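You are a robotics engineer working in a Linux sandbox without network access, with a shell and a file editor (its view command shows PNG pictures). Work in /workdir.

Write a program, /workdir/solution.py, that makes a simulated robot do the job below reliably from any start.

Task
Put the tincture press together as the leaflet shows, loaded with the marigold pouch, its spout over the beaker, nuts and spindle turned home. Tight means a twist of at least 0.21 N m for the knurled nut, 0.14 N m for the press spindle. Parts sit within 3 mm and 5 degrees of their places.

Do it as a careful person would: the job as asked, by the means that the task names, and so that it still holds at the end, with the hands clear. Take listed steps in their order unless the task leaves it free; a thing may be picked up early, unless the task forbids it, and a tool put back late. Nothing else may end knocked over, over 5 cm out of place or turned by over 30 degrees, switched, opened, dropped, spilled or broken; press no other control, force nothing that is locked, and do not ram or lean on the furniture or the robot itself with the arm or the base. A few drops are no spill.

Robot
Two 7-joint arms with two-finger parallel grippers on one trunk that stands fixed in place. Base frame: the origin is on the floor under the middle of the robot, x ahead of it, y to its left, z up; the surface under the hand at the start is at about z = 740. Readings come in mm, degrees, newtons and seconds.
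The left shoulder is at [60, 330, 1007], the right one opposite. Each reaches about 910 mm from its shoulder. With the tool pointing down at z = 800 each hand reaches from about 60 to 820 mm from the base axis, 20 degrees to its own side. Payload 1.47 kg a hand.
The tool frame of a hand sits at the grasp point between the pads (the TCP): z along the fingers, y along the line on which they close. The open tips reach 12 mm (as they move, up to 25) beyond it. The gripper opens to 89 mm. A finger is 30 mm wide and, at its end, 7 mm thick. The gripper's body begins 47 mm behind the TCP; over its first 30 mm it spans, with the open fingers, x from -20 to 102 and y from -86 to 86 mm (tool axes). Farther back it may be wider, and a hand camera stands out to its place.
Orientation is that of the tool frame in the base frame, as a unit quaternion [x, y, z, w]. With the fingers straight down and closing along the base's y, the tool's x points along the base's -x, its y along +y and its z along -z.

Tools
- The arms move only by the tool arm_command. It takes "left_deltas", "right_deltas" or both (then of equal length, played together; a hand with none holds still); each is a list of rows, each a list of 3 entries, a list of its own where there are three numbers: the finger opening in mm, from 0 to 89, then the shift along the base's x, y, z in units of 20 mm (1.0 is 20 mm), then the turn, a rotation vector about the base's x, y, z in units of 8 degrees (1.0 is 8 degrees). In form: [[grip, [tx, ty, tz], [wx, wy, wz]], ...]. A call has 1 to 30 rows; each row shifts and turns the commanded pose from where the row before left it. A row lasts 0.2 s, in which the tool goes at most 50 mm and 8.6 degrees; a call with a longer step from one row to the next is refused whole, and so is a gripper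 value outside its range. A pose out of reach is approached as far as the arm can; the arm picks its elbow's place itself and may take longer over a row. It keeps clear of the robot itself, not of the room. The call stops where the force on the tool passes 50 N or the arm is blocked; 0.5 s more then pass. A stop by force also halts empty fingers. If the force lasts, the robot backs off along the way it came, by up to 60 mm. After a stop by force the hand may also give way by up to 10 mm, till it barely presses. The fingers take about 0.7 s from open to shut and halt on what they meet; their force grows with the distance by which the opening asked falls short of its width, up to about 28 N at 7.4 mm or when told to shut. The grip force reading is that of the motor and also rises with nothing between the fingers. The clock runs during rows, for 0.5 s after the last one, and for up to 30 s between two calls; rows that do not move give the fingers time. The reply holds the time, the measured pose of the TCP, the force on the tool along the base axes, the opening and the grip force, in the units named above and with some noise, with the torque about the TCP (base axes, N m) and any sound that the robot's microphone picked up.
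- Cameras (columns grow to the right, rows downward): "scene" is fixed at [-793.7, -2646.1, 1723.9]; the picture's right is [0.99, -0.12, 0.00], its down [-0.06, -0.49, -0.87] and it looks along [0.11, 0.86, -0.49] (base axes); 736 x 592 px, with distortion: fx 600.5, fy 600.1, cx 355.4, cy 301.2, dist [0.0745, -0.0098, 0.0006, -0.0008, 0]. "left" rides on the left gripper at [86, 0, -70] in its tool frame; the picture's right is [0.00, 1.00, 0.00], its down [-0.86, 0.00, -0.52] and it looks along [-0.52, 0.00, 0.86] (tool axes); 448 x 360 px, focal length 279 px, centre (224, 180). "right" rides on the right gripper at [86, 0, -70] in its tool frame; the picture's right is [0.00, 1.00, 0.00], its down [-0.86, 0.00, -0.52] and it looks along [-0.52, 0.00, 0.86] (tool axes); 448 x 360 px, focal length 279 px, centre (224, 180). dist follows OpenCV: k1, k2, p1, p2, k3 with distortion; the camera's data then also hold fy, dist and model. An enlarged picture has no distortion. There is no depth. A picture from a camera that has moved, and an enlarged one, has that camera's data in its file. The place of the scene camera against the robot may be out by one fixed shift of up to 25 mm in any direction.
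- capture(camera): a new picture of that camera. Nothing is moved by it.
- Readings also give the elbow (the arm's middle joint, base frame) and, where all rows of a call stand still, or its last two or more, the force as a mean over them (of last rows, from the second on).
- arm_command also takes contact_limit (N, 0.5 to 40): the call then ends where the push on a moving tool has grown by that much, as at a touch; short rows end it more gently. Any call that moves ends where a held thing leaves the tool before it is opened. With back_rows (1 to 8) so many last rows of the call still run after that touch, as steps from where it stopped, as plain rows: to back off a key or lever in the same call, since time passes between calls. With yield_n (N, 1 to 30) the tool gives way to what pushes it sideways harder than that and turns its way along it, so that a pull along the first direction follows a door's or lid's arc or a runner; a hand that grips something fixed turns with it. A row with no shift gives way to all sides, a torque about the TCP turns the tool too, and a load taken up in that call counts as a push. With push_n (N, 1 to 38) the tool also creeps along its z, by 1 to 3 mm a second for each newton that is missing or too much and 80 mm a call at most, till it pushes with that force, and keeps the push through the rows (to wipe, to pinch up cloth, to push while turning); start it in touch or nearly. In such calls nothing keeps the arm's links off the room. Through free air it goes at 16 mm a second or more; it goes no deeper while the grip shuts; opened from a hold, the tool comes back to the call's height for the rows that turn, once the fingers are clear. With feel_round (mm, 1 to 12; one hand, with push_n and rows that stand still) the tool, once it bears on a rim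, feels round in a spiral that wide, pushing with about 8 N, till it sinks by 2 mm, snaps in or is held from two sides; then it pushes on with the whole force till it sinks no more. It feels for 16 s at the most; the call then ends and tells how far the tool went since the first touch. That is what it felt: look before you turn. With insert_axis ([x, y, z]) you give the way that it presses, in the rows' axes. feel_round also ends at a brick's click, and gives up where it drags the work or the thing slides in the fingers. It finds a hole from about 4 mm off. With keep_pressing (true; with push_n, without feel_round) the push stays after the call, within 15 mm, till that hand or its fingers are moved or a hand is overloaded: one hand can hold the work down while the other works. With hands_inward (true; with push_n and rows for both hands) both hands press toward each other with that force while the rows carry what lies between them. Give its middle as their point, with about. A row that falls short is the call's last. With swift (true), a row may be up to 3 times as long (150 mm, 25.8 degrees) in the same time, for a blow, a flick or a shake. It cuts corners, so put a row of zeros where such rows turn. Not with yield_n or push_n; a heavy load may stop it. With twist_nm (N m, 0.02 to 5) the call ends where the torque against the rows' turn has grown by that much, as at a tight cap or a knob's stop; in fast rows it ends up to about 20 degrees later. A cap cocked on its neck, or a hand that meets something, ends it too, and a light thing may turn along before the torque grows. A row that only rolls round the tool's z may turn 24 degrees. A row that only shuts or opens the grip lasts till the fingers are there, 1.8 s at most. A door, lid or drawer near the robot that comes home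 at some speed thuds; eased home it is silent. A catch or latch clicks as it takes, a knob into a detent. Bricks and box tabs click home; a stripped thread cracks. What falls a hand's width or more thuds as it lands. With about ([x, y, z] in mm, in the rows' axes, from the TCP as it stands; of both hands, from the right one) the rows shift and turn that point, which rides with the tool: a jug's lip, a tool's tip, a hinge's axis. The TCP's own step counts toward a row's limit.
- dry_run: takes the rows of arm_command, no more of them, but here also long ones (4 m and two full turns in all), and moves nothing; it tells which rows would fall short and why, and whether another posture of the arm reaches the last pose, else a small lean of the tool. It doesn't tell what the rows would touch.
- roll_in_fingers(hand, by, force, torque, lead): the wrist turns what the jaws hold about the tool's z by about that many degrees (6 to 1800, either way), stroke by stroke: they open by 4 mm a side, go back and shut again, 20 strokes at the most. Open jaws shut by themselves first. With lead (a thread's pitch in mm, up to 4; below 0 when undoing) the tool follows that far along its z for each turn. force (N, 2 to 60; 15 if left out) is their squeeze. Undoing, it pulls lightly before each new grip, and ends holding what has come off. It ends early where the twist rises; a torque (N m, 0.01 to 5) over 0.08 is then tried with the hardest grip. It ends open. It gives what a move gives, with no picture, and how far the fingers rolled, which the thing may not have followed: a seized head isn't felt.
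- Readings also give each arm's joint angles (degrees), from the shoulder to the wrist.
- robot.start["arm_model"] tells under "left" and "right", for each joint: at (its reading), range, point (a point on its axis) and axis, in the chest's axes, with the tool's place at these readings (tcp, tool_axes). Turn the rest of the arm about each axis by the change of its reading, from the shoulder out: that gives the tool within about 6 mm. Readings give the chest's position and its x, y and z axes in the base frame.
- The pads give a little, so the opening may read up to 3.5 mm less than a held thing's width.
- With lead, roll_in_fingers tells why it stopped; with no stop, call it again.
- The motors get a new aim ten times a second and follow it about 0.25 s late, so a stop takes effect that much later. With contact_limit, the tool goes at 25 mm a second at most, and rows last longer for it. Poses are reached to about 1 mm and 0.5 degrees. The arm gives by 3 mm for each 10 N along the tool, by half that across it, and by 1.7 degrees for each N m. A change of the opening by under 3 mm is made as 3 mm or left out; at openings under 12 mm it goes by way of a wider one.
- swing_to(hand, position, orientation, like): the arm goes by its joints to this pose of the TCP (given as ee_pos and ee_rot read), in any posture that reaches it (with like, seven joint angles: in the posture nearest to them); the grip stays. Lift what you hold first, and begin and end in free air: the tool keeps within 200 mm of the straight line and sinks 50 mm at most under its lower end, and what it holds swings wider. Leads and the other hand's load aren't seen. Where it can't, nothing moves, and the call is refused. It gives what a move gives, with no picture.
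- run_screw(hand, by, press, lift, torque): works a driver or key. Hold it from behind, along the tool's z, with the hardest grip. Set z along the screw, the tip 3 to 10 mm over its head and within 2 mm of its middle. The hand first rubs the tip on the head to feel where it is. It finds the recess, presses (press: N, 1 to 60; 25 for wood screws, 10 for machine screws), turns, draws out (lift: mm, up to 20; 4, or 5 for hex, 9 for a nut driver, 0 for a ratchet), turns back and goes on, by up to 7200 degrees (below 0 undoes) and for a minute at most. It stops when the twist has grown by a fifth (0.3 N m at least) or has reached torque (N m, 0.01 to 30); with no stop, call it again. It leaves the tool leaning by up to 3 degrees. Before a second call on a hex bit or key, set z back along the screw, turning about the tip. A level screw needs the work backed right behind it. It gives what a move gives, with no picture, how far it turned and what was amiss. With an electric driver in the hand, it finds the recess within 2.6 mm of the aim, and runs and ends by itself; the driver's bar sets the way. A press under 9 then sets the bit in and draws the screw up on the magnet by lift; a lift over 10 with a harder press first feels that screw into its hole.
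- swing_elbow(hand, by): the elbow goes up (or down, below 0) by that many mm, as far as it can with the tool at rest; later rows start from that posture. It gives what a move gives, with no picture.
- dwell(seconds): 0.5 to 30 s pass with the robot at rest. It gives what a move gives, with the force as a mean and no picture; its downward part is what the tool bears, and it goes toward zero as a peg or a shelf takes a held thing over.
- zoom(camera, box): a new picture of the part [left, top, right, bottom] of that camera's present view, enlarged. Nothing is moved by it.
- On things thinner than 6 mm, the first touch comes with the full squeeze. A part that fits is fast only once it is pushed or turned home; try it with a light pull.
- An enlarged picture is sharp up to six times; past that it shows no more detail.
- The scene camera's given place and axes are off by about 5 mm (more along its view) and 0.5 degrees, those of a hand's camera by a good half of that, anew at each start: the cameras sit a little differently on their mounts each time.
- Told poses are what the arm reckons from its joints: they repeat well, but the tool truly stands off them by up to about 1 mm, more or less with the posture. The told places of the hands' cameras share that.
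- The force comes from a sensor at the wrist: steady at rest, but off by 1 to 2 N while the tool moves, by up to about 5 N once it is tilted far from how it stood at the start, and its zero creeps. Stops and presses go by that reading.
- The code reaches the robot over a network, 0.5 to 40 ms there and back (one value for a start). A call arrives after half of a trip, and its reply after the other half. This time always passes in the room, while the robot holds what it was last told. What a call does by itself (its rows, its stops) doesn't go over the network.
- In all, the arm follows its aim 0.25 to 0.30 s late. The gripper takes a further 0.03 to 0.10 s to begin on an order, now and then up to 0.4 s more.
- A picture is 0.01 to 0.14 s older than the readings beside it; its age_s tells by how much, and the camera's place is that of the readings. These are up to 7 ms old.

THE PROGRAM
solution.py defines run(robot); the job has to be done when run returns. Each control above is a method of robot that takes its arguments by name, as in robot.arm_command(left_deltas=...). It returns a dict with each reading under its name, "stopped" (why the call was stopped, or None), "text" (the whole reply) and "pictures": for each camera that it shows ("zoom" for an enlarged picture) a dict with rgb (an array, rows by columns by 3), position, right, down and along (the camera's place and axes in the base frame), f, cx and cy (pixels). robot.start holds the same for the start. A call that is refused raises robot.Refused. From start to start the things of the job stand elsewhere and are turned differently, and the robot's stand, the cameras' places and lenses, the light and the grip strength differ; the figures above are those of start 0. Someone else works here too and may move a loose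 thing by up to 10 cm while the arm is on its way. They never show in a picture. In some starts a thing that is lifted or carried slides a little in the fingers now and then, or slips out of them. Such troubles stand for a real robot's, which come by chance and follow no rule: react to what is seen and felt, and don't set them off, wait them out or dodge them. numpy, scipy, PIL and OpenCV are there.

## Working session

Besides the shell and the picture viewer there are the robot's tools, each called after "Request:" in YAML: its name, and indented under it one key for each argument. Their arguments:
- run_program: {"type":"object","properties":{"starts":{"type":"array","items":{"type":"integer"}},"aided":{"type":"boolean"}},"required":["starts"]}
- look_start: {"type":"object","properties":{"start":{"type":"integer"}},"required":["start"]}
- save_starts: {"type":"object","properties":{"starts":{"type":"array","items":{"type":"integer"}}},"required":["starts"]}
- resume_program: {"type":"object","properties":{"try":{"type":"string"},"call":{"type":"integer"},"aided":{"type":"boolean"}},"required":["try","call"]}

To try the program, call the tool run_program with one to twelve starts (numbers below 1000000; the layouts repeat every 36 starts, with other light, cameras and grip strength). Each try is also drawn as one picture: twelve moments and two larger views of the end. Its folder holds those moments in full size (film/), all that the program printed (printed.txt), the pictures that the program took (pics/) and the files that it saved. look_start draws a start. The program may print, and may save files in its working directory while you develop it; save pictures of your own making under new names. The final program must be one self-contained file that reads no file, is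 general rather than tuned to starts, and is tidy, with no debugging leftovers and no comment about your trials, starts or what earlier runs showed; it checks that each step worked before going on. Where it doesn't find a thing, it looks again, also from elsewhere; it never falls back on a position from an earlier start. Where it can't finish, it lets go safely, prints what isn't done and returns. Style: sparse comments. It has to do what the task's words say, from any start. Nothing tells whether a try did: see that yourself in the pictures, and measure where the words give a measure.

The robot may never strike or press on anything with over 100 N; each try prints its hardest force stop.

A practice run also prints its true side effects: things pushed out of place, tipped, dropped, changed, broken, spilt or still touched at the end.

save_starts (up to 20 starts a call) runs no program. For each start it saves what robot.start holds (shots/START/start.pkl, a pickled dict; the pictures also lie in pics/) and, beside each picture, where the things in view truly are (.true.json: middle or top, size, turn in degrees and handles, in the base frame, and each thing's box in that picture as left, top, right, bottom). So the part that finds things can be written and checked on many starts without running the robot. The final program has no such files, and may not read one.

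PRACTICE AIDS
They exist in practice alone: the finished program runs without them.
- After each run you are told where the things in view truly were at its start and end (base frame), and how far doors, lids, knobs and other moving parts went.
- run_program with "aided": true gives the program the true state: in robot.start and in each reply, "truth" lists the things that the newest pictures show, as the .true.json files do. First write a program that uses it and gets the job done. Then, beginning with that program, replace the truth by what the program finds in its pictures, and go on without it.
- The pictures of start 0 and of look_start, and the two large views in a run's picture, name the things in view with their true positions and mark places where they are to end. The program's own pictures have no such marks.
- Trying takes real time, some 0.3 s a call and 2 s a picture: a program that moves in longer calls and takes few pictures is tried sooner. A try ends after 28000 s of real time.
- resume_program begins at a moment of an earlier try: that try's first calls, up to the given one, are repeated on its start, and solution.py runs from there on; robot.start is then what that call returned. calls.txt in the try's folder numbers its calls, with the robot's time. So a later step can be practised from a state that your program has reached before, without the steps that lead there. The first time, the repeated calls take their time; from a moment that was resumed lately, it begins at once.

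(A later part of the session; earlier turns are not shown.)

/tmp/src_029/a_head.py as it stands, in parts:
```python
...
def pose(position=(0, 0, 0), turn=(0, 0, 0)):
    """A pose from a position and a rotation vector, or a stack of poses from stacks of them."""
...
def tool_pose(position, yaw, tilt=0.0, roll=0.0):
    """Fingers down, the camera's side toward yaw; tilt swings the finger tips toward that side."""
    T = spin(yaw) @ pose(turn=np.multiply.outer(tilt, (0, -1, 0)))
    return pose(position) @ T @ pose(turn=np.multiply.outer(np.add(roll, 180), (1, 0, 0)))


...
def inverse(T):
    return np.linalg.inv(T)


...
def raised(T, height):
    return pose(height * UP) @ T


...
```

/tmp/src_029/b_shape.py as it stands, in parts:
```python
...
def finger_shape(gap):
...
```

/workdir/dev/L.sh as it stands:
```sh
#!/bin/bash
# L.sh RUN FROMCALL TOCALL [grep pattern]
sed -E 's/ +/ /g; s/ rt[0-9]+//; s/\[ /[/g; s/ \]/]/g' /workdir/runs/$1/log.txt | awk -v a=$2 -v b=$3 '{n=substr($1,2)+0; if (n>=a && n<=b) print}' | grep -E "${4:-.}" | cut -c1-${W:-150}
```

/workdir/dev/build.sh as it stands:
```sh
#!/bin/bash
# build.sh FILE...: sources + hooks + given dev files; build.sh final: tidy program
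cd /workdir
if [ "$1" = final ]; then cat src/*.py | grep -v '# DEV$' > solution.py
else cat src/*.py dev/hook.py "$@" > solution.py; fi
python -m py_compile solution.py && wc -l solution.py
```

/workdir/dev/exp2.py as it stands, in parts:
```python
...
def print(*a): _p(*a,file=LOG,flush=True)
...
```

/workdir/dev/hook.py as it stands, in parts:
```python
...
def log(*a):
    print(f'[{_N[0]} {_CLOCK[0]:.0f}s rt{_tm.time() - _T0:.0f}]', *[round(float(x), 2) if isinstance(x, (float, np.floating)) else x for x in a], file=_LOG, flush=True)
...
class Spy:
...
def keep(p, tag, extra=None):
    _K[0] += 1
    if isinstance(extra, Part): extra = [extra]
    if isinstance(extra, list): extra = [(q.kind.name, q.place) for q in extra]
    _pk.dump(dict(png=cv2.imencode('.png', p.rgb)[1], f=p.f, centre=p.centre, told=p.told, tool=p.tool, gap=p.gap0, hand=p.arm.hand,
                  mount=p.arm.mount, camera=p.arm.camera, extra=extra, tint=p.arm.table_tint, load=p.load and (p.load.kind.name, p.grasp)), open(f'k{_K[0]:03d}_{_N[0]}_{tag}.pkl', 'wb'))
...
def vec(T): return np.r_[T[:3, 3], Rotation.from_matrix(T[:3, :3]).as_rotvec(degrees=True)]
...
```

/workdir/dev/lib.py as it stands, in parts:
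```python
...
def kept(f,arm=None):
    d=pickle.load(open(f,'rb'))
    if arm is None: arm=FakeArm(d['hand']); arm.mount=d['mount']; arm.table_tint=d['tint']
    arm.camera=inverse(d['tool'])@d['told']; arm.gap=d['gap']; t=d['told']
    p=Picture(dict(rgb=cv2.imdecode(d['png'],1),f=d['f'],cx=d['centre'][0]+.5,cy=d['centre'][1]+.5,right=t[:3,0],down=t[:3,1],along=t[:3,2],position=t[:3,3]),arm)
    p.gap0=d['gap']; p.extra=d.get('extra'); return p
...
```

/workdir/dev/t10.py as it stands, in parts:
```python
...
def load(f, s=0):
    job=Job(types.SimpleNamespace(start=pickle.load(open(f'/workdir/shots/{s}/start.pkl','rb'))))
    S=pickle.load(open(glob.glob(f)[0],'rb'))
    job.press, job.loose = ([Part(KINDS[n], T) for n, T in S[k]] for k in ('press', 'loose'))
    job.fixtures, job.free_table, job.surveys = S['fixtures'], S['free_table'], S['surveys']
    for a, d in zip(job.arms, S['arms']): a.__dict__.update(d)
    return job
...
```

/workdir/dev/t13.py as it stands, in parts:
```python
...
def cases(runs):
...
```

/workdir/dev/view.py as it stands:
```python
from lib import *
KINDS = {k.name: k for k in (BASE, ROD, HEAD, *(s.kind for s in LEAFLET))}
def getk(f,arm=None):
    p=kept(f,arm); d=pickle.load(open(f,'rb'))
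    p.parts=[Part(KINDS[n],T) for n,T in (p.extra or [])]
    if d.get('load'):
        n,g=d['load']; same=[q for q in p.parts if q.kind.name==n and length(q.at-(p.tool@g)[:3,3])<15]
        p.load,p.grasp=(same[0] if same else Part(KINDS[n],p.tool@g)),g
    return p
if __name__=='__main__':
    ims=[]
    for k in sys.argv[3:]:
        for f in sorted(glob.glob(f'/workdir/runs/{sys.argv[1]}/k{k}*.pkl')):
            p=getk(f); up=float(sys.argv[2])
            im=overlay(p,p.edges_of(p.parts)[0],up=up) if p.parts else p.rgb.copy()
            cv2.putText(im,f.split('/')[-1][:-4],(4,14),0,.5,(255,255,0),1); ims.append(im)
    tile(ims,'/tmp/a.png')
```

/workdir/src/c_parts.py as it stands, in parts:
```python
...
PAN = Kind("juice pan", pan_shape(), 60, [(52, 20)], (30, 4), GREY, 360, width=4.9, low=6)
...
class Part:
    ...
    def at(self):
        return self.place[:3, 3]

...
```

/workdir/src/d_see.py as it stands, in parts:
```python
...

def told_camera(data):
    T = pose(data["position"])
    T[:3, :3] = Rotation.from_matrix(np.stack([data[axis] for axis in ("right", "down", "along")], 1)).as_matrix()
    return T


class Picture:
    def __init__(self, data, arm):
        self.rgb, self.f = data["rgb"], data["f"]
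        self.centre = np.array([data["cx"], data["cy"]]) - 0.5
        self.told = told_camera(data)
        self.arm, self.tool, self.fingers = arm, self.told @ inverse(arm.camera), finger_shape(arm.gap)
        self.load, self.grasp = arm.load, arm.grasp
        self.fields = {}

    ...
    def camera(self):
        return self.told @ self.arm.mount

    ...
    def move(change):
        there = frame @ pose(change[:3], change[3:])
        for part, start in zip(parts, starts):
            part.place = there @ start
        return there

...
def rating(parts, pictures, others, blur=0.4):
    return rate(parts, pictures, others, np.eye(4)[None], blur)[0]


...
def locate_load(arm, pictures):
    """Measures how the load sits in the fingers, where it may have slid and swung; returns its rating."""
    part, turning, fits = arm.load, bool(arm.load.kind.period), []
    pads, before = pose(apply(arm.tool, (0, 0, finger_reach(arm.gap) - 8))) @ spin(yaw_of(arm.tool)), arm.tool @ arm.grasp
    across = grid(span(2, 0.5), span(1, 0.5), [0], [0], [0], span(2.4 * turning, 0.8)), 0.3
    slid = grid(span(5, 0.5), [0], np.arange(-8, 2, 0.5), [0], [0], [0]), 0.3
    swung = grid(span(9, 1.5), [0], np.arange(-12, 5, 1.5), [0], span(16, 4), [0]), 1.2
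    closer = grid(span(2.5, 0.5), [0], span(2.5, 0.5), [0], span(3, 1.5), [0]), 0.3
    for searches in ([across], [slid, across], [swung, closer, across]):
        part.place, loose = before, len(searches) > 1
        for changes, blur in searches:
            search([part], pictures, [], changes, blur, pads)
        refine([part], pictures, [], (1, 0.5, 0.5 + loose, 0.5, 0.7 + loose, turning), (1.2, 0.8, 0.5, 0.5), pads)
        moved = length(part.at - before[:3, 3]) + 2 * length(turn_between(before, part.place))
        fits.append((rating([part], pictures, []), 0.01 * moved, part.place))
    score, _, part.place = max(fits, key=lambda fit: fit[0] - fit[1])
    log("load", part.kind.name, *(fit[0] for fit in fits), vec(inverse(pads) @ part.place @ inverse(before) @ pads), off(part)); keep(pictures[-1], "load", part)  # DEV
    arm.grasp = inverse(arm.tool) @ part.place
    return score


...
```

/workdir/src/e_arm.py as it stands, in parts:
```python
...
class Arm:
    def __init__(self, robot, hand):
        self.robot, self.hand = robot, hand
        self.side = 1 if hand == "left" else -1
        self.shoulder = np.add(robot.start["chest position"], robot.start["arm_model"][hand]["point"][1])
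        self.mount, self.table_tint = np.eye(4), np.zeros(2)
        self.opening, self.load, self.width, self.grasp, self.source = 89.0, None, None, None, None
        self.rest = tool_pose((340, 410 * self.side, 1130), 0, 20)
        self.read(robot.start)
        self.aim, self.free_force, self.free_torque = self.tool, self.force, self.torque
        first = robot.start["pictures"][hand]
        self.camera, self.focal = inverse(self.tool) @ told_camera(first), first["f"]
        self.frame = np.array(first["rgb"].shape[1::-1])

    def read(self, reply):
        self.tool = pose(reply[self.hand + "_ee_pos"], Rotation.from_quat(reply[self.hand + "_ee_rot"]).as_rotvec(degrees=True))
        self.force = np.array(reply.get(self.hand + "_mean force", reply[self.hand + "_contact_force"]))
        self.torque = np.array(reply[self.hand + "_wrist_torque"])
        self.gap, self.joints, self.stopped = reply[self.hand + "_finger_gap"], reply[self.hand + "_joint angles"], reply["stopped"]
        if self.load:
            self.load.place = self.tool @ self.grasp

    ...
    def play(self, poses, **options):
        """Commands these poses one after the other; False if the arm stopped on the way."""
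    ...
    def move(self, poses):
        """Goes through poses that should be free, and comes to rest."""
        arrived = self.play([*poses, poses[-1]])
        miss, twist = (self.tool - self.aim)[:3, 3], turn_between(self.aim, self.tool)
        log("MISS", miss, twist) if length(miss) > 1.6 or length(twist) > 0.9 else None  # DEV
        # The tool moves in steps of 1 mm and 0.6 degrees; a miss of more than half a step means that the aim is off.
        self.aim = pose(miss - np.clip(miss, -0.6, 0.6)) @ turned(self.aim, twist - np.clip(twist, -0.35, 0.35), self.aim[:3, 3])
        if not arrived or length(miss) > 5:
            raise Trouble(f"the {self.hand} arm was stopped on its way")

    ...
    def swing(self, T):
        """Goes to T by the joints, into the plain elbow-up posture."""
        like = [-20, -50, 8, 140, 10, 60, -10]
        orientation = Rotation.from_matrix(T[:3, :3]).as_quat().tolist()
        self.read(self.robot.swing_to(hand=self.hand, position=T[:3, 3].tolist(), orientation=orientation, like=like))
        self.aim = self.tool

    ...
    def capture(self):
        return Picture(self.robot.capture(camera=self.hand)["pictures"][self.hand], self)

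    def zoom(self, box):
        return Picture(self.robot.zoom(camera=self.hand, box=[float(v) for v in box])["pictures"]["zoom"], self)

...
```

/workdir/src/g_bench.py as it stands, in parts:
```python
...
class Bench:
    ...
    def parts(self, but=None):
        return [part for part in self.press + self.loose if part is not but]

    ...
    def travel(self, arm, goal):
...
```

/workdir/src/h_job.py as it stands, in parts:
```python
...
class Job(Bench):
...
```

```bash
cd /workdir/dev && python t13.py "036*,037*" beaker,drain,basket,pouch,pressing,tube,cross,nut,spindle,wheel > /tmp/t13.txt; wc -l /tmp/t13.txt; python - <<'EOF'
import re,numpy as np,collections
S=collections.defaultdict(list)
for l in open('/tmp/t13.txt'):
    m=re.match(r'(\S+) (.*?) [* ] (-?\d\.\d\d) \[(.*?)\] err \[(.*?)\] yaw (\S+) tilt (\S+)/(\S+) old \[(.*?)\]',l)
    sc=float(m[3]); d,e,o=(np.array(m[k].split(),float) for k in (4,5,9))
    S[m[2]].append((sc,*e,*o,float(m[8])-float(m[7])))
    if sc<.42 or abs(e[2])>3 or abs(e[:2]).max()>2.8 or abs(float(m[8])-float(m[7]))>2.2: print(l[:165].rstrip())
np.set_printoptions(precision=2,suppress=True,linewidth=150)
for k,v in S.items(): v=np.array(v); print(k,len(v),v.mean(0),v.std(0))
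EOF
```

```text
430 /tmp/t13.txt
036_start116/k092_460 spacer tube * 0.62 [ 1.6 -0.   0.  -0.  -0.2  0. ] err [-3.  -0.8 -0.4] yaw 0.0 tilt 0/0.1 old [-3.  -0.8 -0.4] 0.1s
036_start116/k136_925 press spindl * 0.45 [ 1.6  0.2  0.  -0.  -0.   0. ] err [-3.3  0.  -0.2] yaw 0.0 tilt 0/0.4 old [-3.4 -0.2  0.2] 0.1s
036_start116/k139_933 press spindl   0.47 [ 1.4  0.2 -0.5 -0.   0.  -0. ] err [-3.1 -2.2 -0.8] yaw 0.0 tilt 0/0.3 old [-2.7 -1.9  0.2] 0.1s
036_start118/k134_663 crossbar   0.73 [ 0.2 -0.2 -0.9 -0.1 -0.   0.1] err [-1.3  0.6 -3.1] yaw 0.1 tilt 0/0.3 old [-1.1  0.  -2.2] 0.1s
036_start119/k067_479 marigold pou * 0.66 [-1.2 -0.1 -3.8 -0.  -0.3  0. ] err [-1.   0.5 -3.7] yaw -0.0 tilt 0/0.8 old [0.1 0.2 0.1] 0.1s
036_start119/k069_483 marigold pou   0.62 [-1.5 -0.1 -3.7 -0.1 -0.4  0. ] err [-1.3 -0.  -3.7] yaw -0.0 tilt 0/0.8 old [ 0.2 -0.4  0.4] 0.1s
036_start119/k111_633 crossbar   0.74 [ 1.1 -0.1  0.5  0.   0.7 -0.3] err [1.8 0.  6.2] yaw -0.0 tilt 2/0.3 old [1.7 0.1 5.5] 0.1s
036_start130/k086_496 marigold pou   0.66 [-1.5  0.  -2.7  0.1  0.  -0. ] err [-1.1 -0.4 -3.3] yaw 0.0 tilt 0/0.3 old [ 0.9 -0.1 -0.1] 0.1s
036_start130/k087_500 marigold pou   0.67 [-1.7  0.1 -2.7  0.1  0.   0. ] err [-0.9 -0.3 -3.2] yaw -0.0 tilt 0/0.4 old [ 1.5 -0.6  0.1] 0.1s
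036_start130/k115_598 spacer tube   0.71 [ 0.7 -0.   0.4  0.5  0.  -0. ] err [-0.4 -1.4  3.1] yaw -0.0 tilt 0/0.7 old [-0.3 -1.4  3.2] 0.1s
037_start76/k042_427 press basket   0.82 [-0.9 -0.  -2.9 -0.1 -0.2 -0. ] err [3.  0.8 2.4] yaw -0.0 tilt 0/0.6 old [3.7 0.7 5.2] 0.1s
beaker 78 [ 0.65  0.09  0.26  0.11  0.11 -0.03  0.38  0.07] [0.05 0.73 0.98 0.87 0.96 0.59 1.25 0.36]
drain plate 64 [0.87 0.47 0.06 0.42 0.44 0.03 0.39 0.19] [0.03 0.54 0.55 0.57 0.54 0.54 0.54 0.17]
press basket 58 [ 0.82  0.78 -0.06  0.06  0.69 -0.09  0.01  0.17] [0.03 0.75 0.56 0.71 0.83 0.58 1.09 0.15]
marigold pou 15 [ 0.64 -1.18  0.02 -1.61 -0.35 -0.11  0.07  0.43] [0.02 0.51 0.64 1.43 0.82 0.53 0.4  0.2 ]
pressing pla 56 [ 0.73 -0.15  0.35 -0.19 -0.08  0.1  -0.07  0.24] [0.04 0.74 1.17 0.89 0.71 0.96 0.91 0.16]
spacer tube 20 [ 0.7  -0.05  0.08 -0.04  0.05  0.15  0.56  0.27] [0.05 1.04 0.85 1.06 1.02 0.88 1.17 0.35]
crossbar 16 [ 0.78  0.05 -0.32  0.69  0.02 -0.17  0.72  0.13] [0.04 0.9  1.16 2.02 0.94 0.74 1.74 0.49]
knurled nut 60 [0.69 0.39 0.35 0.35 0.33 0.24 0.32 0.19] [0.08 0.89 1.   0.74 0.77 0.62 0.71 0.29]
press spindl 9 [ 0.47 -1.37 -0.62 -0.62 -1.06 -0.12  0.2  -0.42] [0.03 1.22 1.99 1.02 1.63 0.92 0.32 0.52]
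handwheel 54 [ 0.71  0.35  0.54 -0.8   0.55 -0.11 -0.41  0.3 ] [0.03 0.93 1.05 0.89 1.14 0.93 1.01 0.26]
```

```bash
cd /workdir/dev && python - <<'EOF'
import re,numpy as np,collections
S=collections.defaultdict(list)
for l in open('/tmp/t13.txt'):
    m=re.match(r'(\S+)/\S+ (.*?) [* ] (-?\d\.\d\d) \[(.*?)\] err \[(.*?)\] yaw (\S+) tilt (\S+)/(\S+) old \[(.*?)\]',l)
    d,e,o=(np.array(m[k].split(),float) for k in (4,5,9))
    S[m[1]].append((m[2][:5],d[1],e[1],o[1]))
for k,v in S.items():
    print(k,' '.join(f'{n}:{a:.1f}' for n,a,b,c in v[::3])[:400]); v=np.array([x[1:] for x in v]); print('    ',v.mean(0).round(2),v.std(0).round(2))
EOF
grep -h calibrated ../runs/03[67]_start*/log.txt | cut -c1-120
```

```text
036_start110 beake:0.0
     [0.   1.2  0.17] [0.   0.78 0.5 ]
036_start116 beake:0.1 drain:-0.0 press:-0.0 marig:0.7 press:0.0 space:-0.0 space:0.0 cross:-0.0 knurl:-0.0 press:0.2 handw:-0.1
     [ 0.06 -0.82 -0.55] [0.18 1.03 0.7 ]
036_start118 beake:0.0 drain:-0.0 press:0.0 marig:-0.0 press:0.0 space:0.0 space:0.2 cross:-0.1 knurl:0.0 press:0.3 handw:0.0
     [0.01 0.56 0.15] [0.11 0.78 0.63]
036_start119 beake:-0.0 drain:-0.0 drain:-0.0 press:0.0 marig:-0.2 press:-0.0 space:-0.1 cross:-0.1
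     [-0.02  0.55  0.32] [0.06 0.46 0.47]
036_start126 beake:-0.0 drain:-0.0 press:-0.0 marig:-0.2 press:-0.0 space:0.1 space:0.1 knurl:0.0
     [-0.01  0.4   0.49] [0.09 0.7  0.66]
036_start130 beake:0.0 beake:0.0 beake:0.1 beake:0.0 drain:0.0 press:0.0 marig:0.0 press:0.0 space:-0.0 space:-0.0 cross:-0.0 knurl:0.0 press:-0.1 handw:0.1 handw:0.0
     [ 0.01 -0.85 -0.52] [0.08 0.65 0.42]
036_start141 beake:-0.0
     [ 0.   -1.23 -0.97] [0.08 0.33 0.33]
037_start115 knurl:0.0 drain:0.0 press:-0.0 press:-0.0 knurl:-0.0 drain:0.0 press:-0.0 handw:-0.0 knurl:-0.1 beake:-0.0 press:-0.0 knurl:-0.0 drain:0.0 press:-0.0
     [-0.01 -0.12 -0.21] [0.04 0.55 0.36]
037_start118 knurl:0.0 drain:0.0 press:0.0 press:0.0 knurl:-0.0 drain:0.0 press:0.0 press:-0.0 knurl:-0.0 drain:0.0 press:0.0 press:-0.0 knurl:-0.0 drain:-0.0 press:0.0 press:-0.0
     [-0.02  1.07  0.31] [0.04 1.03 0.7 ]
037_start119 knurl:-0.0 drain:-0.0 press:-0.0 knurl:-0.0 beake:-0.0 press:-0.0 handw:-0.0 knurl:0.0 beake:-0.1 press:-0.0 handw:-0.1 knurl:0.0 beake:0.0 press:-0.0 handw:-0.1
     [-0.01  0.52  0.08] [0.03 0.42 0.44]
037_start126 knurl:-0.0 drain:-0.0 press:0.1 handw:0.1 drain:-0.0 beake:-0.0 press:-0.0 handw:0.1 drain:-0.0 beake:-0.0 press:-0.0 knurl:0.0 drain:-0.0 press:-0.0 press:-0.0
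     [0.04 0.57 0.54] [0.06 0.8  0.7 ]
037_start76 knurl:-0.0 drain:-0.0 press:-0.0 press:-0.0 knurl:-0.0 drain:0.0 press:-0.0 handw:-0.1 beake:0.0 press:-0.0 handw:-0.1 knurl:-0.0 beake:0.0 press:0.0 handw:-0.1
     [-0.01  0.64  0.3 ] [0.03 0.5  0.36]
037_start77 knurl:0.0 drain:0.0 press:-0.0 press:-0.0 drain:0.0 beake:0.0 press:-0.0 handw:-0.1 drain:0.0 beake:0.1 press:-0.0 handw:-0.2 drain:0.0 beake:0.0 press:0.0 handw:-0.1
     [-0.01 -0.39 -0.47] [0.06 0.88 0.99]
[90 51s rt52] calibrated right 0.82 [-2.53  0.49  1.19  0.19  0.24 -0.17] [707.86 -29.86 739.4 ] -0.02
[103 67s rt64] calibrated left 0.88 [-0.9   0.42  9.7  -0.19  0.23  0.2 ] [708.13 -30.   740.31] -0.08
[90 49s rt49] calibrated right 0.78 [-1.78 -3.62  4.05 -0.07  0.04 -0.07] [709.06 -29.26 740.81] 0.02
[103 65s rt61] calibrated left 0.87 [ 1.23 -1.28  2.38 -0.27 -0.17 -0.17] [708.28 -30.27 740.8 ] -0.01
[90 52s rt52] calibrated right 0.86 [ 2.41  3.11 -6.01  0.46 -0.34  0.15] [658.08 117.99 740.45] -0.2
[103 69s rt66] calibrated left 0.9 [-0.15 -0.26  2.17 -0.07  0.05 -0.13] [657.4  120.27 740.25] -0.02
[90 50s rt51] calibrated right 0.83 [-0.43  2.96  0.09  0.15 -0.12  0.29] [708.28  21.52 742.18] 0.18
[103 67s rt63] calibrated left 0.85 [-0.65 -1.21  5.43 -0.21  0.12 -0.04] [706.95  20.81 741.42] -0.06
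[90 51s rt52] calibrated right 0.84 [-1.56  1.02  1.21 -0.13  0.34  0.09] [658.93 -79.66 740.9 ] -0.01
[102 62s rt60] calibrated left 0.86 [-0.35 -0.03  0.07  0.11  0.02  0.17] [658.55 -79.7  740.62] 0.01
[90 50s rt52] calibrated right 0.9 [-0.82  1.69 -1.44  0.17 -0.16  0.36] [656.61  21.35 739.64] -0.07
[102 62s rt61] calibrated left 0.85 [-0.9   0.81  4.04 -0.02  0.01 -0.06] [658.2   19.63 740.51] -0.02
[90 54s rt54] calibrated right 0.81 [ 1.57  1.46 -2.55 -0.03 -0.3  -0.07] [658.11 117.94 737.16] -0.15
[103 71s rt67] calibrated left 0.88 [ 0.74  0.47  0.8  -0.07 -0.03  0.02] [658.16 119.53 740.18] -0.01
[90 53s rt54] calibrated right 0.9 [-2.    0.59 -0.98 -0.04  0.17 -0.32] [609.01 119.02 740.92] -0.02
[102 64s rt62] calibrated left 0.84 [ 2.71 -3.48 -1.61 -0.24  0.07 -0.06] [607.34 119.17 739.76] -0.11
[90 49s rt57] calibrated right 0.81 [-1.66 -3.63  4.1  -0.09 -0.03 -0.07] [708.97 -29.61 740.86] -0.02
[103 65s rt75] calibrated left 0.86 [ 1.26 -1.27  2.37 -0.27 -0.18 -0.17] [708.24 -30.21 740.83] -0.06
[90 52s rt67] calibrated right 0.84 [-0.45  2.95  0.07  0.15 -0.11  0.28] [708.4   21.61 742.22] 0.24
[102 63s rt79] calibrated left 0.85 [-0.76 -1.26  5.44 -0.23  0.18 -0.04] [706.85  20.52 742.53] 0.03
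[90 51s rt57] calibrated right 0.85 [-1.56  1.08  1.17 -0.09  0.34  0.08] [658.9  -79.6  740.78] 0.0
[103 67s rt75] calibrated left 0.84 [-0.34 -0.17  0.14  0.04  0.03  0.19] [658.34 -79.94 740.69] -0.07
[90 50s rt59] calibrated right 0.92 [-0.77  1.66 -1.43  0.15 -0.18  0.36] [656.45  21.58 739.35] -0.1
[102 62s rt72] calibrated left 0.86 [-0.78  0.78  4.05 -0.04 -0.05 -0.05] [657.92  19.78 740.14] -0.08
[90 51s rt66] calibrated right 0.89 [ 0.    2.14 -3.59  0.17 -0.08  0.25] [508.76  71.7  740.71] -0.01
[103 68s rt82] calibrated left 0.87 [-3.22  0.08  7.5  -0.11  0.17 -0.15] [509.02  70.3  740.79] -0.02
[90 52s rt58] calibrated right 0.85 [-1.45 -0.15 -3.97 -0.01  0.12  0.02] [608.84  68.39 740.2 ] -0.06
[102 63s rt71] calibrated left 0.87 [-0.6   1.74 -2.53 -0.18  0.4   0.39] [608.42  69.16 741.64] -0.04
```

```bash
cd /workdir/dev && grep 037_start118 /tmp/t13.txt | head -12 | cut -c1-160; W=170 ./L.sh 037_start118 0 260 "load|grip" | head -20
```

```text
037_start118/k003_114 knurled nut * 0.78 [ 0.4  0.  -0.  -0.1 -0.1  0. ] err [0.6 2.  1.2] yaw 0.0 tilt 0/0.2 old [0.4 0.9 1.2] 0.1s
037_start118/k004_118 knurled nut   0.78 [ 0.4  0.  -0.  -0.1 -0.2  0. ] err [0.4 2.4 0.8] yaw 0.0 tilt 0/0.4 old [0.1 1.4 0.5] 0.1s
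037_start118/k007_134 drain plate * 0.85 [-0.1  0.   0.1 -0.1  0.2 -0. ] err [-0.1 -0.4  1.1] yaw 0.0 tilt 0/0.2 old [-0.1 -0.5  1.1] 0.1s
037_start118/k008_138 drain plate   0.83 [-0.1  0.   0.1 -0.1  0.2 -0. ] err [-0.3  0.3  1.5] yaw -0.0 tilt 0/0.2 old [-0.4  0.2  1.5] 0.1s
037_start118/k011_154 beaker * 0.65 [-0.  -0.1  0.3  0.2  0.1 -0. ] err [-0.1  2.1  1.1] yaw 0.0 tilt 1/0.2 old [-0.5  0.8  1. ] 0.1s
037_start118/k012_158 beaker   0.65 [ 0.1 -0.1  0.5  0.3  0.1  0. ] err [-0.7  1.8  1.5] yaw 0.0 tilt 1/0.2 old [-1.3  0.6  1. ] 0.1s
037_start118/k015_174 pressing pla * 0.73 [-0.4  0.   0.1  0.  -0.   0. ] err [0.4 2.  1.4] yaw 0.0 tilt 0/0.1 old [0.  1.1 1.3] 0.1s
037_start118/k016_178 pressing pla   0.72 [-0.4  0.   0.2  0.1 -0.   0. ] err [0.2 1.6 0.9] yaw 0.0 tilt 0/0.1 old [0.2 0.6 1.1] 0.1s
037_start118/k019_194 press basket * 0.85 [ 0.2  0.   0.  -0.2  0.2 -0. ] err [ 0.7 -0.7  0.3] yaw 0.0 tilt 0/0.1 old [ 0.4 -1.1  0.1] 0.1s
037_start118/k020_198 press basket   0.85 [ 0.1  0.   0.  -0.3  0.3 -0. ] err [-0.  -0.7  0.5] yaw 0.0 tilt 0/0.2 old [-0.2 -0.9  0.2] 0.1s
037_start118/k023_214 handwheel * 0.77 [ 0.2 -0.1  0.2  0.   0.  -0.1] err [0.3 2.1 0.1] yaw -0.0 tilt 0/0.5 old [0.1 0.7 0.1] 0.1s
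037_start118/k024_218 handwheel   0.77 [ 0.3 -0.1  0.3  0.   0.1  0.6] err [-0.2  1.3 -0. ] yaw 0.8 tilt 0/0.1 old [-0.2 -0.1  0. ] 0.1s
[112 84s] grip 27.5 18.2 [-0.3 -0.05 0.09] grasp [-0.39 0. -1.27] y 0.11
[114 87s] load knurled nut 0.7 0.7 [-0.34 0.07 -0.06 0.01 -0.04 0.] ERR [0.2 1. 1.2] yaw 106.0 tilt 0/0.1 true [466. -235. 785.]
[118 90s] load knurled nut 0.7 0.7 [0.19 0.08 -0.06 0. -0.01 -0.] ERR [-0.1 1.4 0.5] yaw 106.0 tilt 0/0.2 true [468. -235. 785.]
[132 109s] grip 52.1 18.4 [0.16 0.22 -0.26] grasp [0.71 0. -1.32] y -0.34
[134 111s] load drain plate 0.84 0.85 [0.23 0.43 -0.13 -0.05 0.02 0.] ERR [-0.3 -0.4 1.1] yaw -58.0 tilt 0/0.2 true [673. 187. 785.]
[138 114s] load drain plate 0.83 0.83 [0.11 0.39 0.03 -0.03 0.16 -0.] ERR [-0.2 0.4 1.5] yaw -59.0 tilt 0/0.2 true [672. 186. 784.]
[152 134s] grip 41.6 19.0 [-0.54 0.24 -0.19] grasp [0.36 0. -1.26] y -0.49
[154 136s] load beaker 0.57 0.57 [-0.82 -0.04 -0.05 0.1 -0.08 0.] ERR [-0.8 0.6 1.] yaw -48.0 tilt 1/0.2 true [674. -143. 785.]
[158 140s] load beaker 0.58 0.58 [-0.17 -0.02 -0.03 0.03 -0.03 0.] ERR [-1.4 0.1 1.] yaw -48.0 tilt 1/0.2 true [675. -142. 785.]
[172 160s] grip 23.9 16.5 [-0.36 -0.31 0.09] grasp [0.58 0. -0.63] y -0.42
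[174 163s] load pressing plate 0.67 0.62 [-0.88 0.11 0.04 0.06 0.01 -0.] ERR [-0.8 0.7 1.3] yaw 142.0 tilt 0/0.1 true [500. 47. 784.]
[178 166s] load pressing plate 0.62 0.63 [0.52 0.07 0.01 0.04 -0.01 -0.] ERR [-0.3 0.5 1.1] yaw 142.0 tilt 0/0.0 true [500. 48. 785.]
[192 186s] grip 58.0 16.2 [0.12 -0.01 -0.3] grasp [0.19 0. -1.23] y -0.42
[194 188s] load press basket 0.84 0.83 [0.42 0.07 -0.27 0.31 0.1 -0.] ERR [0.6 -1. 0.1] yaw -95.0 tilt 0/0.5 true [716. 465. 786.]
[198 192s] load press basket 0.84 0.84 [-0.11 0.07 -0.1 0.1 -0.04 -0.] ERR [-0.1 -0.9 0.2] yaw -95.0 tilt 0/0.6 true [716. 465. 785.]
[212 211s] grip 23.9 16.4 [-0.57 -0.2 -0.22] grasp [-0.03 0. 0.02] y -0.81
[214 214s] load handwheel 0.68 0.7 [0.02 -0.01 -0.01 0.01 0.07 -0.06] ERR [-0.2 0.7 0.1] yaw -0.1 tilt 0/0.5 true [572. -239. 785.]
[218 217s] load handwheel 0.69 0.69 [-0.16 -0.02 -0.01 -0.02 0.08 1.48] ERR [-0.1 -0.2 -0.] yaw 1.5 tilt 0/0.2 true [571. -238. 785.]
[232 236s] grip 27.5 16.8 [-0.3 0.19 -0.28] grasp [-0.27 0. -0.12] y -1.33
[234 238s] load knurled nut 0.68 0.68 [-0.86 0.11 -0.03 0.01 -0.04 0.] ERR [0.2 0.9 1.5] yaw 106.0 tilt 0/0.4 true [467. -234. 785.]
```

```bash
cd /workdir && cat > dev/e6.py <<'EOF'
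def run(robot):
    job = Job(Spy(robot))
    def show(arm, tag):
        for k, p in enumerate((arm.capture(), arm.zoom([100, 100, 324, 280]))):
            log(arm.hand, tag, k, vec(inverse(arm.tool) @ p.tool), arm.tool[:3, 3])
        r = robot.dwell(seconds=1); t = arm.tool; arm.read(r); log('   dwell', vec(inverse(t) @ arm.tool), vec(inverse(arm.tool) @ arm.capture().tool))
    for arm in job.arms:
        log('camera', vec(arm.camera), robot.start[arm.hand + '_ee_pos'], robot.start[arm.hand + '_ee_rot'], robot.start['pictures'][arm.hand]['position'])
        show(arm, 'start')
    for arm in job.arms:
        arm.move([raised(arm.aim, max(0, 1100 - arm.aim[2, 3]))]); show(arm, 'up')
        arm.swing(arm.rest); show(arm, 'rest')
    for arm in job.arms:
        for x, y, z, yaw, tilt in ((410, 390, 1130, 0, 31), (600, 300, 1050, 0, 10), (600, 300, 1050, 60, 10), (600, 300, 1050, -60, 10), (450, 300, 1050, -100, 0)):
            job.travel(arm, tool_pose((x, y * arm.side, z), yaw, tilt)); show(arm, (x, y, yaw))
EOF
dev/build.sh dev/e6.py
```

```text
1727 solution.py
```

Request:
run_program:
  starts: [118,130]
  aided: true

```text
start 118: the program ran to its end; ended at 58 s after 88 calls; force stops 0; side effects: none; picture: runs/038_start118/film.png
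truly, at the start (base frame, mm): small beaker middle [674.0, -144.0, 759.0], turned -48.0 degrees; juice pan middle [607.0, 313.0, 750.0], turned -175.0 degrees; drain plate middle [672.0, 186.0, 746.0], turned -59.0 degrees; press basket middle [717.0, 464.0, 771.0], turned -95.0 degrees; marigold pouch middle [824.0, 184.0, 761.0], turned 8.0 degrees; pressing plate middle [500.0, 46.0, 752.0], turned 142.0 degrees; spacer tube middle [738.0, -155.0, 804.0], turned -90.0 degrees; spacer tube middle [738.0, -210.0, 804.0], turned -90.0 degrees; crossbar middle [849.0, -253.0, 752.0], turned -102.0 degrees; handwheel middle [572.0, -239.0, 750.0], turned -152.0 degrees; knurled nut middle [549.0, 148.0, 748.0], turned -59.0 degrees; knurled nut middle [467.0, -236.0, 748.0], turned 106.0 degrees; press spindle middle [738.0, -280.0, 802.0], turned -90.0 degrees; press base middle [676.0, 20.0, 846.0], turned -90.0 degrees
truly, at the end (base frame, mm): small beaker middle [674.0, -144.0, 759.0], turned -48.0 degrees; juice pan middle [607.0, 313.0, 750.0], turned -175.0 degrees; drain plate middle [672.0, 186.0, 746.0], turned -59.0 degrees; press basket middle [717.0, 464.0, 771.0], turned -95.0 degrees; marigold pouch middle [824.0, 184.0, 761.0], turned 8.0 degrees; pressing plate middle [500.0, 46.0, 752.0], turned 142.0 degrees; spacer tube middle [738.0, -155.0, 804.0], turned -90.0 degrees; spacer tube middle [738.0, -210.0, 804.0], turned -90.0 degrees; crossbar middle [849.0, -253.0, 752.0], turned -102.0 degrees; handwheel middle [572.0, -239.0, 750.0], turned -152.0 degrees; knurled nut middle [549.0, 148.0, 748.0], turned -59.0 degrees; knurled nut middle [467.0, -236.0, 748.0], turned 106.0 degrees; press spindle middle [738.0, -280.0, 802.0], turned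 -90.0 degrees

start 130: the program ran to its end; ended at 61 s after 88 calls; force stops 0; side effects: none; picture: runs/038_start130/film.png
truly, at the start (base frame, mm): small beaker middle [578.0, -98.0, 759.0], turned -134.0 degrees; juice pan middle [520.0, 454.0, 750.0], turned -149.0 degrees; drain plate middle [764.0, 138.0, 746.0], turned -33.0 degrees; press basket middle [550.0, 281.0, 771.0], turned -4.0 degrees; marigold pouch middle [732.0, 300.0, 761.0], turned 38.0 degrees; pressing plate middle [442.0, -125.0, 752.0], turned -14.0 degrees; spacer tube middle [688.0, -55.0, 804.0], turned -90.0 degrees; spacer tube middle [688.0, -110.0, 804.0], turned -90.0 degrees; crossbar middle [763.0, -156.0, 752.0], turned 99.0 degrees; handwheel middle [591.0, -246.0, 750.0], turned -37.0 degrees; knurled nut middle [501.0, 160.0, 748.0], turned 70.0 degrees; knurled nut middle [457.0, 101.0, 748.0], turned 155.0 degrees; press spindle middle [688.0, -180.0, 802.0], turned -90.0 degrees; press base middle [626.0, 120.0, 846.0], turned -90.0 degrees
truly, at the end (base frame, mm): small beaker middle [578.0, -98.0, 759.0], turned -134.0 degrees; juice pan middle [520.0, 454.0, 750.0], turned -149.0 degrees; drain plate middle [764.0, 138.0, 746.0], turned -33.0 degrees; press basket middle [550.0, 281.0, 771.0], turned -4.0 degrees; marigold pouch middle [732.0, 300.0, 761.0], turned 38.0 degrees; pressing plate middle [442.0, -125.0, 752.0], turned -14.0 degrees; spacer tube middle [688.0, -55.0, 804.0], turned -90.0 degrees; spacer tube middle [688.0, -110.0, 804.0], turned -90.0 degrees; crossbar middle [763.0, -156.0, 752.0], turned 99.0 degrees; handwheel middle [591.0, -246.0, 750.0], turned -37.0 degrees; knurled nut middle [501.0,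 160.0, 748.0], turned 70.0 degrees; knurled nut middle [457.0, 101.0, 748.0], turned 155.0 degrees; press spindle middle [688.0, -180.0, 802.0], turned -90.0 degrees; press base middle [626.0, 120.0, 846.0], turned -90.0 degrees
```

```bash
cd /workdir && W=170 dev/L.sh 038_start118 0 1000 | grep -v "dwell" | awk 'NR<3 || !/ 1 \[/' ; W=170 dev/L.sh 038_start130 0 1000 | grep -v "dwell" | awk '!/ 1 \[/'; W=170 dev/L.sh 038_start118 0 1000 dwell | head -8
```

```text
[0 0s] camera [86.14 0.5 -70.53 -24.49 -24.45 87.61] [435.9, 152.3, 1045.3] [0.0, 1.0, 0.0, -0.001] [349.9 152.8 1116.]
[2 0s] left start 0 [-0.11 -0.11 -0.01 0.01 -0.01 0.] [435.9 152.3 1045.3]
[3 0s] camera [86.6 0.67 -69.6 -24.41 -24.48 87.63] [404.0, -226.0, 1099.0] [-0.002, 1.0, -0.002, 0.0] [317.4 -225.4 1168.6]
[5 0s] right start 0 [0.1 -0.23 0. -0. 0. 0.02] [404. -226. 1099.]
[9 4s] left up 0 [0.38 -0.13 0.08 0.04 0.1 -0.01] [436.1 152.1 1100.1]
[13 9s] left rest 0 [0.68 -0.85 -0.11 0.05 0.21 0.08] [339.9 410.3 1129.4]
[17 12s] right up 0 [-0.12 -0.18 -0.03 -0.04 -0.02 0.02] [403.8 -225.9 1100.2]
[21 16s] right rest 0 [-0.74 -1.03 0.08 0.09 0.08 -0.14] [339.7 -410. 1130.2]
[26 19s] left (410, 390, 0) 0 [0.67 -0.66 -0.1 -0.01 0.11 -0.05] [410.1 389.2 1130.2]
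[31 23s] left (600, 300, 0) 0 [0.24 -0.56 0.17 -0.01 0.07 -0.07] [599.9 299.4 1050.6]
[36 27s] left (600, 300, 60) 0 [0.51 -0.96 -0.12 0.08 0.1 -0.03] [600.6 299.6 1050.1]
[41 32s] left (600, 300, -60) 0 [-0.01 -0.54 -0.2 0.03 0.03 0.01] [600.5 299.5 1050.2]
[46 36s] left (450, 300, -100) 0 [0.27 -0.82 0.16 0.08 0.05 -0.03] [449.1 299.8 1050.8]
[51 39s] right (410, 390, 0) 0 [-0.54 -0.95 0.04 -0.04 0.11 -0.11] [410.2 -389.5 1130.]
[56 43s] right (600, 300, 0) 0 [-0.37 -1.36 0.03 -0.01 0.06 -0.06] [600.2 -300.4 1049.8]
[61 47s] right (600, 300, 60) 0 [-0.05 -0.91 0.21 -0.08 0.03 -0.07] [600.3 -300.2 1049.6]
[66 53s] right (600, 300, -60) 0 [-1. -0.34 0.33 0.02 0.05 -0.06] [601. -300. 1049.4]
[71 56s] right (450, 300, -100) 0 [-0.52 -0.08 -0.06 -0.03 0.07 -0.12] [449.4 -300. 1049.]
[0 0s] camera [86.3 -0.5 -71.4 -24.48 -24.46 87.53] [372.9, 119.0, 1080.2] [0.0, 1.0, 0.0, 0.0] [286.6 118.5 1151.6]
[2 0s] left start 0 [0.03 -0.1 0.03 0. 0.02 -0.01] [372.9 119. 1080.2]
[3 0s] camera [86.14 -0.92 -69.13 -24.46 -24.53 87.52] [408.4, -217.1, 1084.1] [0.0, 1.0, 0.002, -0.001] [322.4 -218.3 1153.4]
[5 0s] right start 0 [0.1 -0.24 -0. -0. -0. 0.02] [408.4 -217.1 1084.1]
[9 4s] left up 0 [-0.04 -0.06 0.45 0.03 -0.03 0.02] [373. 118.9 1101.]
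[13 9s] left rest 0 [0.68 0.96 0.91 0.03 0.16 0.02] [339.7 409.9 1129.6]
[17 12s] right up 0 [-0.01 0.29 -0.52 0.01 -0.01 -0.] [408.4 -217.8 1099.5]
[21 17s] right rest 0 [0.33 1.89 0.3 -0.12 0.21 0.04] [339.5 -410.1 1129.6]
[26 20s] left (410, 390, 0) 0 [0.49 0.98 0.59 -0.05 0.16 0.06] [410.2 390.1 1130.5]
[31 24s] left (600, 300, 0) 0 [0.27 0.59 0.35 0.03 0.21 0.02] [601.3 300. 1050.]
[36 28s] left (600, 300, 60) 0 [0.21 0.67 0.7 -0.03 0.14 0.15] [599.4 300.5 1050.7]
[41 34s] left (600, 300, -60) 0 [0.6 0.51 0.53 -0.01 0.24 0.03] [599.8 300.4 1050.3]
[46 38s] left (450, 300, -100) 0 [0.19 0.42 0.72 0.07 0.1 -0.01] [449.5 300.4 1050.5]
[51 41s] right (410, 390, 0) 0 [0.33 1.64 0.05 -0.05 0.23 0.03] [410.2 -389.7 1130.2]
[56 45s] right (600, 300, 0) 0 [0.68 1.9 -0.17 -0.01 0.22 -0.02] [600.7 -299.8 1050.3]
[61 49s] right (600, 300, 60) 0 [-0.52 1.82 -0.14 -0.17 0.19 0.02] [600.5 -299.4 1050.1]
[66 55s] right (600, 300, -60) 0 [1.19 0.89 0.1 -0.04 0.19 -0.04] [600.8 -299.7 1050.1]
[71 59s] right (450, 300, -100) 0 [1.14 0.34 -0.19 0.02 0.14 0.03] [450.2 -299.5 1050.5]
[3 0s] dwell [-0.1 -0.1 -0. 0. 0. 0.] [-0.01 -0.13 -0.01 0. -0. 0.02]
[6 0s] dwell [0.1 -0.1 0. 0. 0. 0.11] [0. -0.13 0. 0. -0. -0.09]
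[10 4s] dwell [0. 0.1 0.2 0. 0.11 0.] [0.41 -0.1 0.11 0.02 0.01 -0.01]
[14 9s] dwell [0.16 0.1 -0.15 -0.04 0.11 0.23] [0.62 -0.94 -0.04 0.08 0.08 -0.01]
[18 12s] dwell [0. -0.1 0. 0. 0. 0.] [-0.11 -0.08 -0.02 -0.04 -0.01 0.02]
[22 16s] dwell [0.28 -0.2 0.1 0.15 -0. -0.21] [-0.76 -1.1 0.06 -0.05 0.07 -0.1]
[27 19s] dwell [-0.17 -0.2 -0.1 0. 0. 0.] [0.74 -0.71 -0.01 -0.02 0.17 -0.08]
[32 23s] dwell [0.42 -0.6 0.48 0. 0.11 -0.] [0.15 -0.77 -0.22 -0.03 0.06 -0.11]
```

```bash
cd /workdir/dev && python - <<'EOF'
import re,numpy as np,collections,glob,pickle
S=collections.defaultdict(list)
for l in open('/tmp/t13.txt'):
    m=re.match(r'(\S+)/(\S+) (.*?) [* ] (-?\d\.\d\d) \[(.*?)\] err \[(.*?)\] yaw (\S+) tilt (\S+)/(\S+) old \[(.*?)\]',l)
    if m[1]<'037': continue
    d,e,o=(np.array(m[k].split(),float) for k in (5,6,10))
    hand=pickle.load(open(f'/workdir/runs/{m[1]}/{m[2]}_load.pkl','rb'))['hand']
    S[m[1],hand].append((*e,*o))
for k,v in S.items():
    v=np.array(v); print(k,len(v),v.mean(0).round(2),v.std(0).round(2))
EOF
```

```text
('037_start115', 'left') 19 [ 0.81 -0.31  0.65  0.76 -0.31  0.59] [0.52 0.31 0.4  0.51 0.3  0.35]
('037_start115', 'right') 23 [ 1.06  0.03  0.2   0.96 -0.13  0.1 ] [0.41 0.65 0.45 0.49 0.38 0.46]
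('037_start118', 'right') 32 [0.06 1.77 0.59 0.35 0.73 1.08] [0.57 0.33 1.5  0.69 0.36 1.09]
('037_start118', 'left') 16 [ 0.06 -0.31  0.88 -0.08 -0.53  0.71] [0.31 0.32 0.45 0.29 0.38 0.59]
('037_start119', 'left') 14 [ 0.65  0.43 -0.21  0.56  0.36 -0.3 ] [0.45 0.35 0.38 0.47 0.34 0.38]
('037_start119', 'right') 30 [ 0.33  0.57 -0.2   0.21 -0.05 -0.22] [0.47 0.45 0.41 0.62 0.42 0.49]
('037_start126', 'left') 29 [-0.01  0.09 -0.27  0.07  0.1  -0.19] [0.56 0.33 0.4  0.52 0.32 0.37]
('037_start126', 'right') 16 [-1.23  1.44 -0.86 -1.04  1.32 -0.54] [0.57 0.65 0.43 0.6  0.48 0.52]
('037_start76', 'right') 30 [ 1.51  0.74 -0.16  1.51  0.32  0.05] [0.68 0.5  1.02 0.68 0.36 1.16]
('037_start76', 'left') 14 [0.4  0.41 0.24 0.29 0.25 0.21] [0.49 0.41 0.25 0.46 0.36 0.23]
('037_start77', 'left') 30 [0.57 0.18 0.36 0.45 0.2  0.24] [0.28 0.44 0.44 0.28 0.42 0.45]
('037_start77', 'right') 16 [ 0.62 -1.46 -1.58  0.89 -1.71 -1.02] [0.8  0.3  0.46 1.27 0.36 1.68]
```

```bash
cd /workdir && python - <<'EOF'
p='src/d_see.py'; s=open(p).read()
s=s.replace('''def told_camera(data):
    T = pose(data["position"])
    T[:3, :3] = Rotation.from_matrix(np.stack([data[axis] for axis in ("right", "down", "along")], 1)).as_matrix()
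    return T


''','')
s=s.replace('''        self.told = told_camera(data)
        self.arm, self.tool, self.fingers = arm, self.told @ inverse(arm.camera), finger_shape(arm.gap)
''','''        self.arm, self.tool, self.fingers = arm, arm.tool, finger_shape(arm.gap)
''')
s=s.replace("return self.told @ self.arm.mount","return self.tool @ self.arm.camera @ self.arm.mount")
s=s.replace("fits.append((rating([part], pictures, []), 0.01 * moved, part.place))","fits.append((rating([part], pictures, []), 0.04 * loose + 0.01 * moved, part.place))")
open(p,'w').write(s)
p='src/e_arm.py'; s=open(p).read()
s=s.replace('''        self.camera, self.focal = inverse(self.tool) @ told_camera(first), first["f"]
        self.frame = np.array(first["rgb"].shape[1::-1])
''','''        axes = Rotation.from_matrix(np.stack([first[axis] for axis in ("right", "down", "along")], 1))
        self.camera = inverse(self.tool) @ pose(first["position"], axes.as_rotvec(degrees=True))
        self.focal, self.frame = first["f"], np.array(first["rgb"].shape[1::-1])
''')
s=s.replace("arrived = self.play([*poses, poses[-1]])","arrived = self.play(poses + poses[-1:] * 3)")
open(p,'w').write(s)
p='dev/lib.py'; s=open(p).read()
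s=s.replace("arm.gap=d['gap']; t=d['told']","arm.gap=d['gap']; t=d['told']; arm.tool=d['tool']")
open(p,'w').write(s)
p='dev/hook.py'; s=open(p).read()
s=s.replace("told=p.told,","told=p.tool @ p.arm.camera,")
open(p,'w').write(s)
EOF
grep -n "\.told\|told_camera" src/*.py; grep -n "\.move(" src/*.py | grep -v "move(\[" 
cd dev && sed -i 's/^def off(p): return ..$/def off(p): return ""\nimport builtins/' t13.py && cat > t14.py <<'EOF'
from t13 import *
import lib
for f,fresh,true,yawerr,tilt,olderr in cases(['036*','037*']):
    p=getk(f); part=p.parts[0]; arm=p.arm
    if part.kind is PAN: continue
    if fresh: g=p.grasp.copy()
    arm.tool=p.tool; arm.grasp=p.grasp=g; arm.load=p.load=part; arm.gap=p.gap0
    got=[]; lib.log=lambda *a: got.extend(a)
    sc=locate_load(arm,[p]); g=arm.grasp
    if max(got[3:5])>got[2]+.03: print(f[14:-9],part.kind.name[:12],np.round(got[2:5],2),got[5].round(1),'zerr',round(part.at[2]-true[2],1),'tilt',tilt)
EOF
python t14.py
```

```text
src/g_bench.py:28:            arm.move(route(arm, tool_pose((*arm.aim[:2, 3], 1130), *tool_angles(arm.aim)), self.prisms()))
src/g_bench.py:33:        arm.move(path)
src/h_job.py:279:        arm.move(list(arm.within_reach(np.array([raised(arm.aim, height) for height in (30, HOVER)]))))
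036_start116/k006_125 beaker [0.66 0.66 0.69] [ 0.3  0.1 -0.  -0.1 -0.1 -0. ] zerr 0.5 tilt 0.0
036_start116/k066_365 marigold pou [0.58 0.62 0.53] [-0.1  0.  -0.  -0.  -0.  -0. ] zerr 0.2 tilt 0.0
036_start119/k057_441 press basket [0.81 0.81 0.84] [-0.6  0.  -0.2  0.   0.  -0. ] zerr -0.4 tilt 0.0
036_start119/k059_445 press basket [0.81 0.81 0.85] [ 0.  -0.  -0.1 -0.   0.1  0. ] zerr -0.5 tilt 0.0
036_start119/k067_479 marigold pou [0.61 0.66 0.53] [-0.1  0.1 -0.   0.   0.   0. ] zerr -0.0 tilt 0.0
036_start119/k089_558 spacer tube [0.53 0.56 0.6 ] [-0.1  0.  -0.1 -0.   0.   0. ] zerr 2.2 tilt 1.0
036_start119/k111_633 crossbar [0.71 0.75 0.79] [ 1.5 -0.2 -0.1 -0.   0.1 -0.2] zerr 5.9 tilt 2.0
036_start126/k008_126 beaker [0.53 0.54 0.64] [-0.  -0.1 -0.  -0.   0.1  0. ] zerr -0.1 tilt 0.0
036_start126/k045_257 press basket [0.61 0.77 0.78] [-0.8 -0.  -5.  -0.2 -0.4  0. ] zerr -0.6 tilt 0.0
036_start126/k056_293 marigold pou [0.61 0.65 0.55] [-0.1 -0.   0.1 -0.   0.   0. ] zerr -0.6 tilt 0.0
036_start126/k097_441 crossbar [0.74 0.78 0.78] [ 0.8 -0.1 -0.2  0.   0.1 -0. ] zerr 3.0 tilt 0.0
036_start130/k009_132 beaker [0.59 0.68 0.66] [-0.   0.  -2.4  0.  -1.8 -0. ] zerr -0.1 tilt 2.0
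036_start130/k017_189 beaker [0.7  0.74 0.74] [ 1.   0.   0.   0.   0.3 -0. ] zerr 4.4 tilt 2.0
036_start130/k018_195 beaker [0.59 0.74 0.74] [-2.   0.1 -4.5 -0.  -0.6 -0. ] zerr -0.2 tilt 1.0
036_start130/k084_492 marigold pou [0.63 0.66 0.52] [-0.2  0.  -0.   0.   0.  -0. ] zerr 0.1 tilt 0.0
036_start130/k086_496 marigold pou [0.63 0.66 0.51] [-0.1  0.   0.  -0.  -0.  -0. ] zerr -0.6 tilt 0.0
037_start118/k071_454 handwheel [0.67 0.72 0.73] [-1.3  0.2  0.1 -0.1  0.  -0.8] zerr 0.1 tilt 0.0
037_start118/k072_458 handwheel [0.68 0.73 0.72] [ 0.2 -0.  -0.  -0.   0.1  0.8] zerr -0.0 tilt 0.0
037_start118/k087_535 pressing pla [0.73 0.82 0.82] [-2.   0.  -3.4 -0.   0.2  0. ] zerr -2.0 tilt 0.0
037_start76/k042_427 press basket [0.73 0.82 0.82] [ 0.1 -0.  -2.9 -0.  -0.4 -0. ] zerr 2.4 tilt 0.0
037_start77/k024_214 handwheel [0.6  0.7  0.69] [-0.5 -0.  -6.1  0.  -0.2  0.7] zerr -1.4 tilt 0.0
037_start77/k065_477 press basket [0.39 0.83 0.86] [ -0.2  -0.  -10.7  -0.   -0.    0. ] zerr -0.2 tilt 0.0
```

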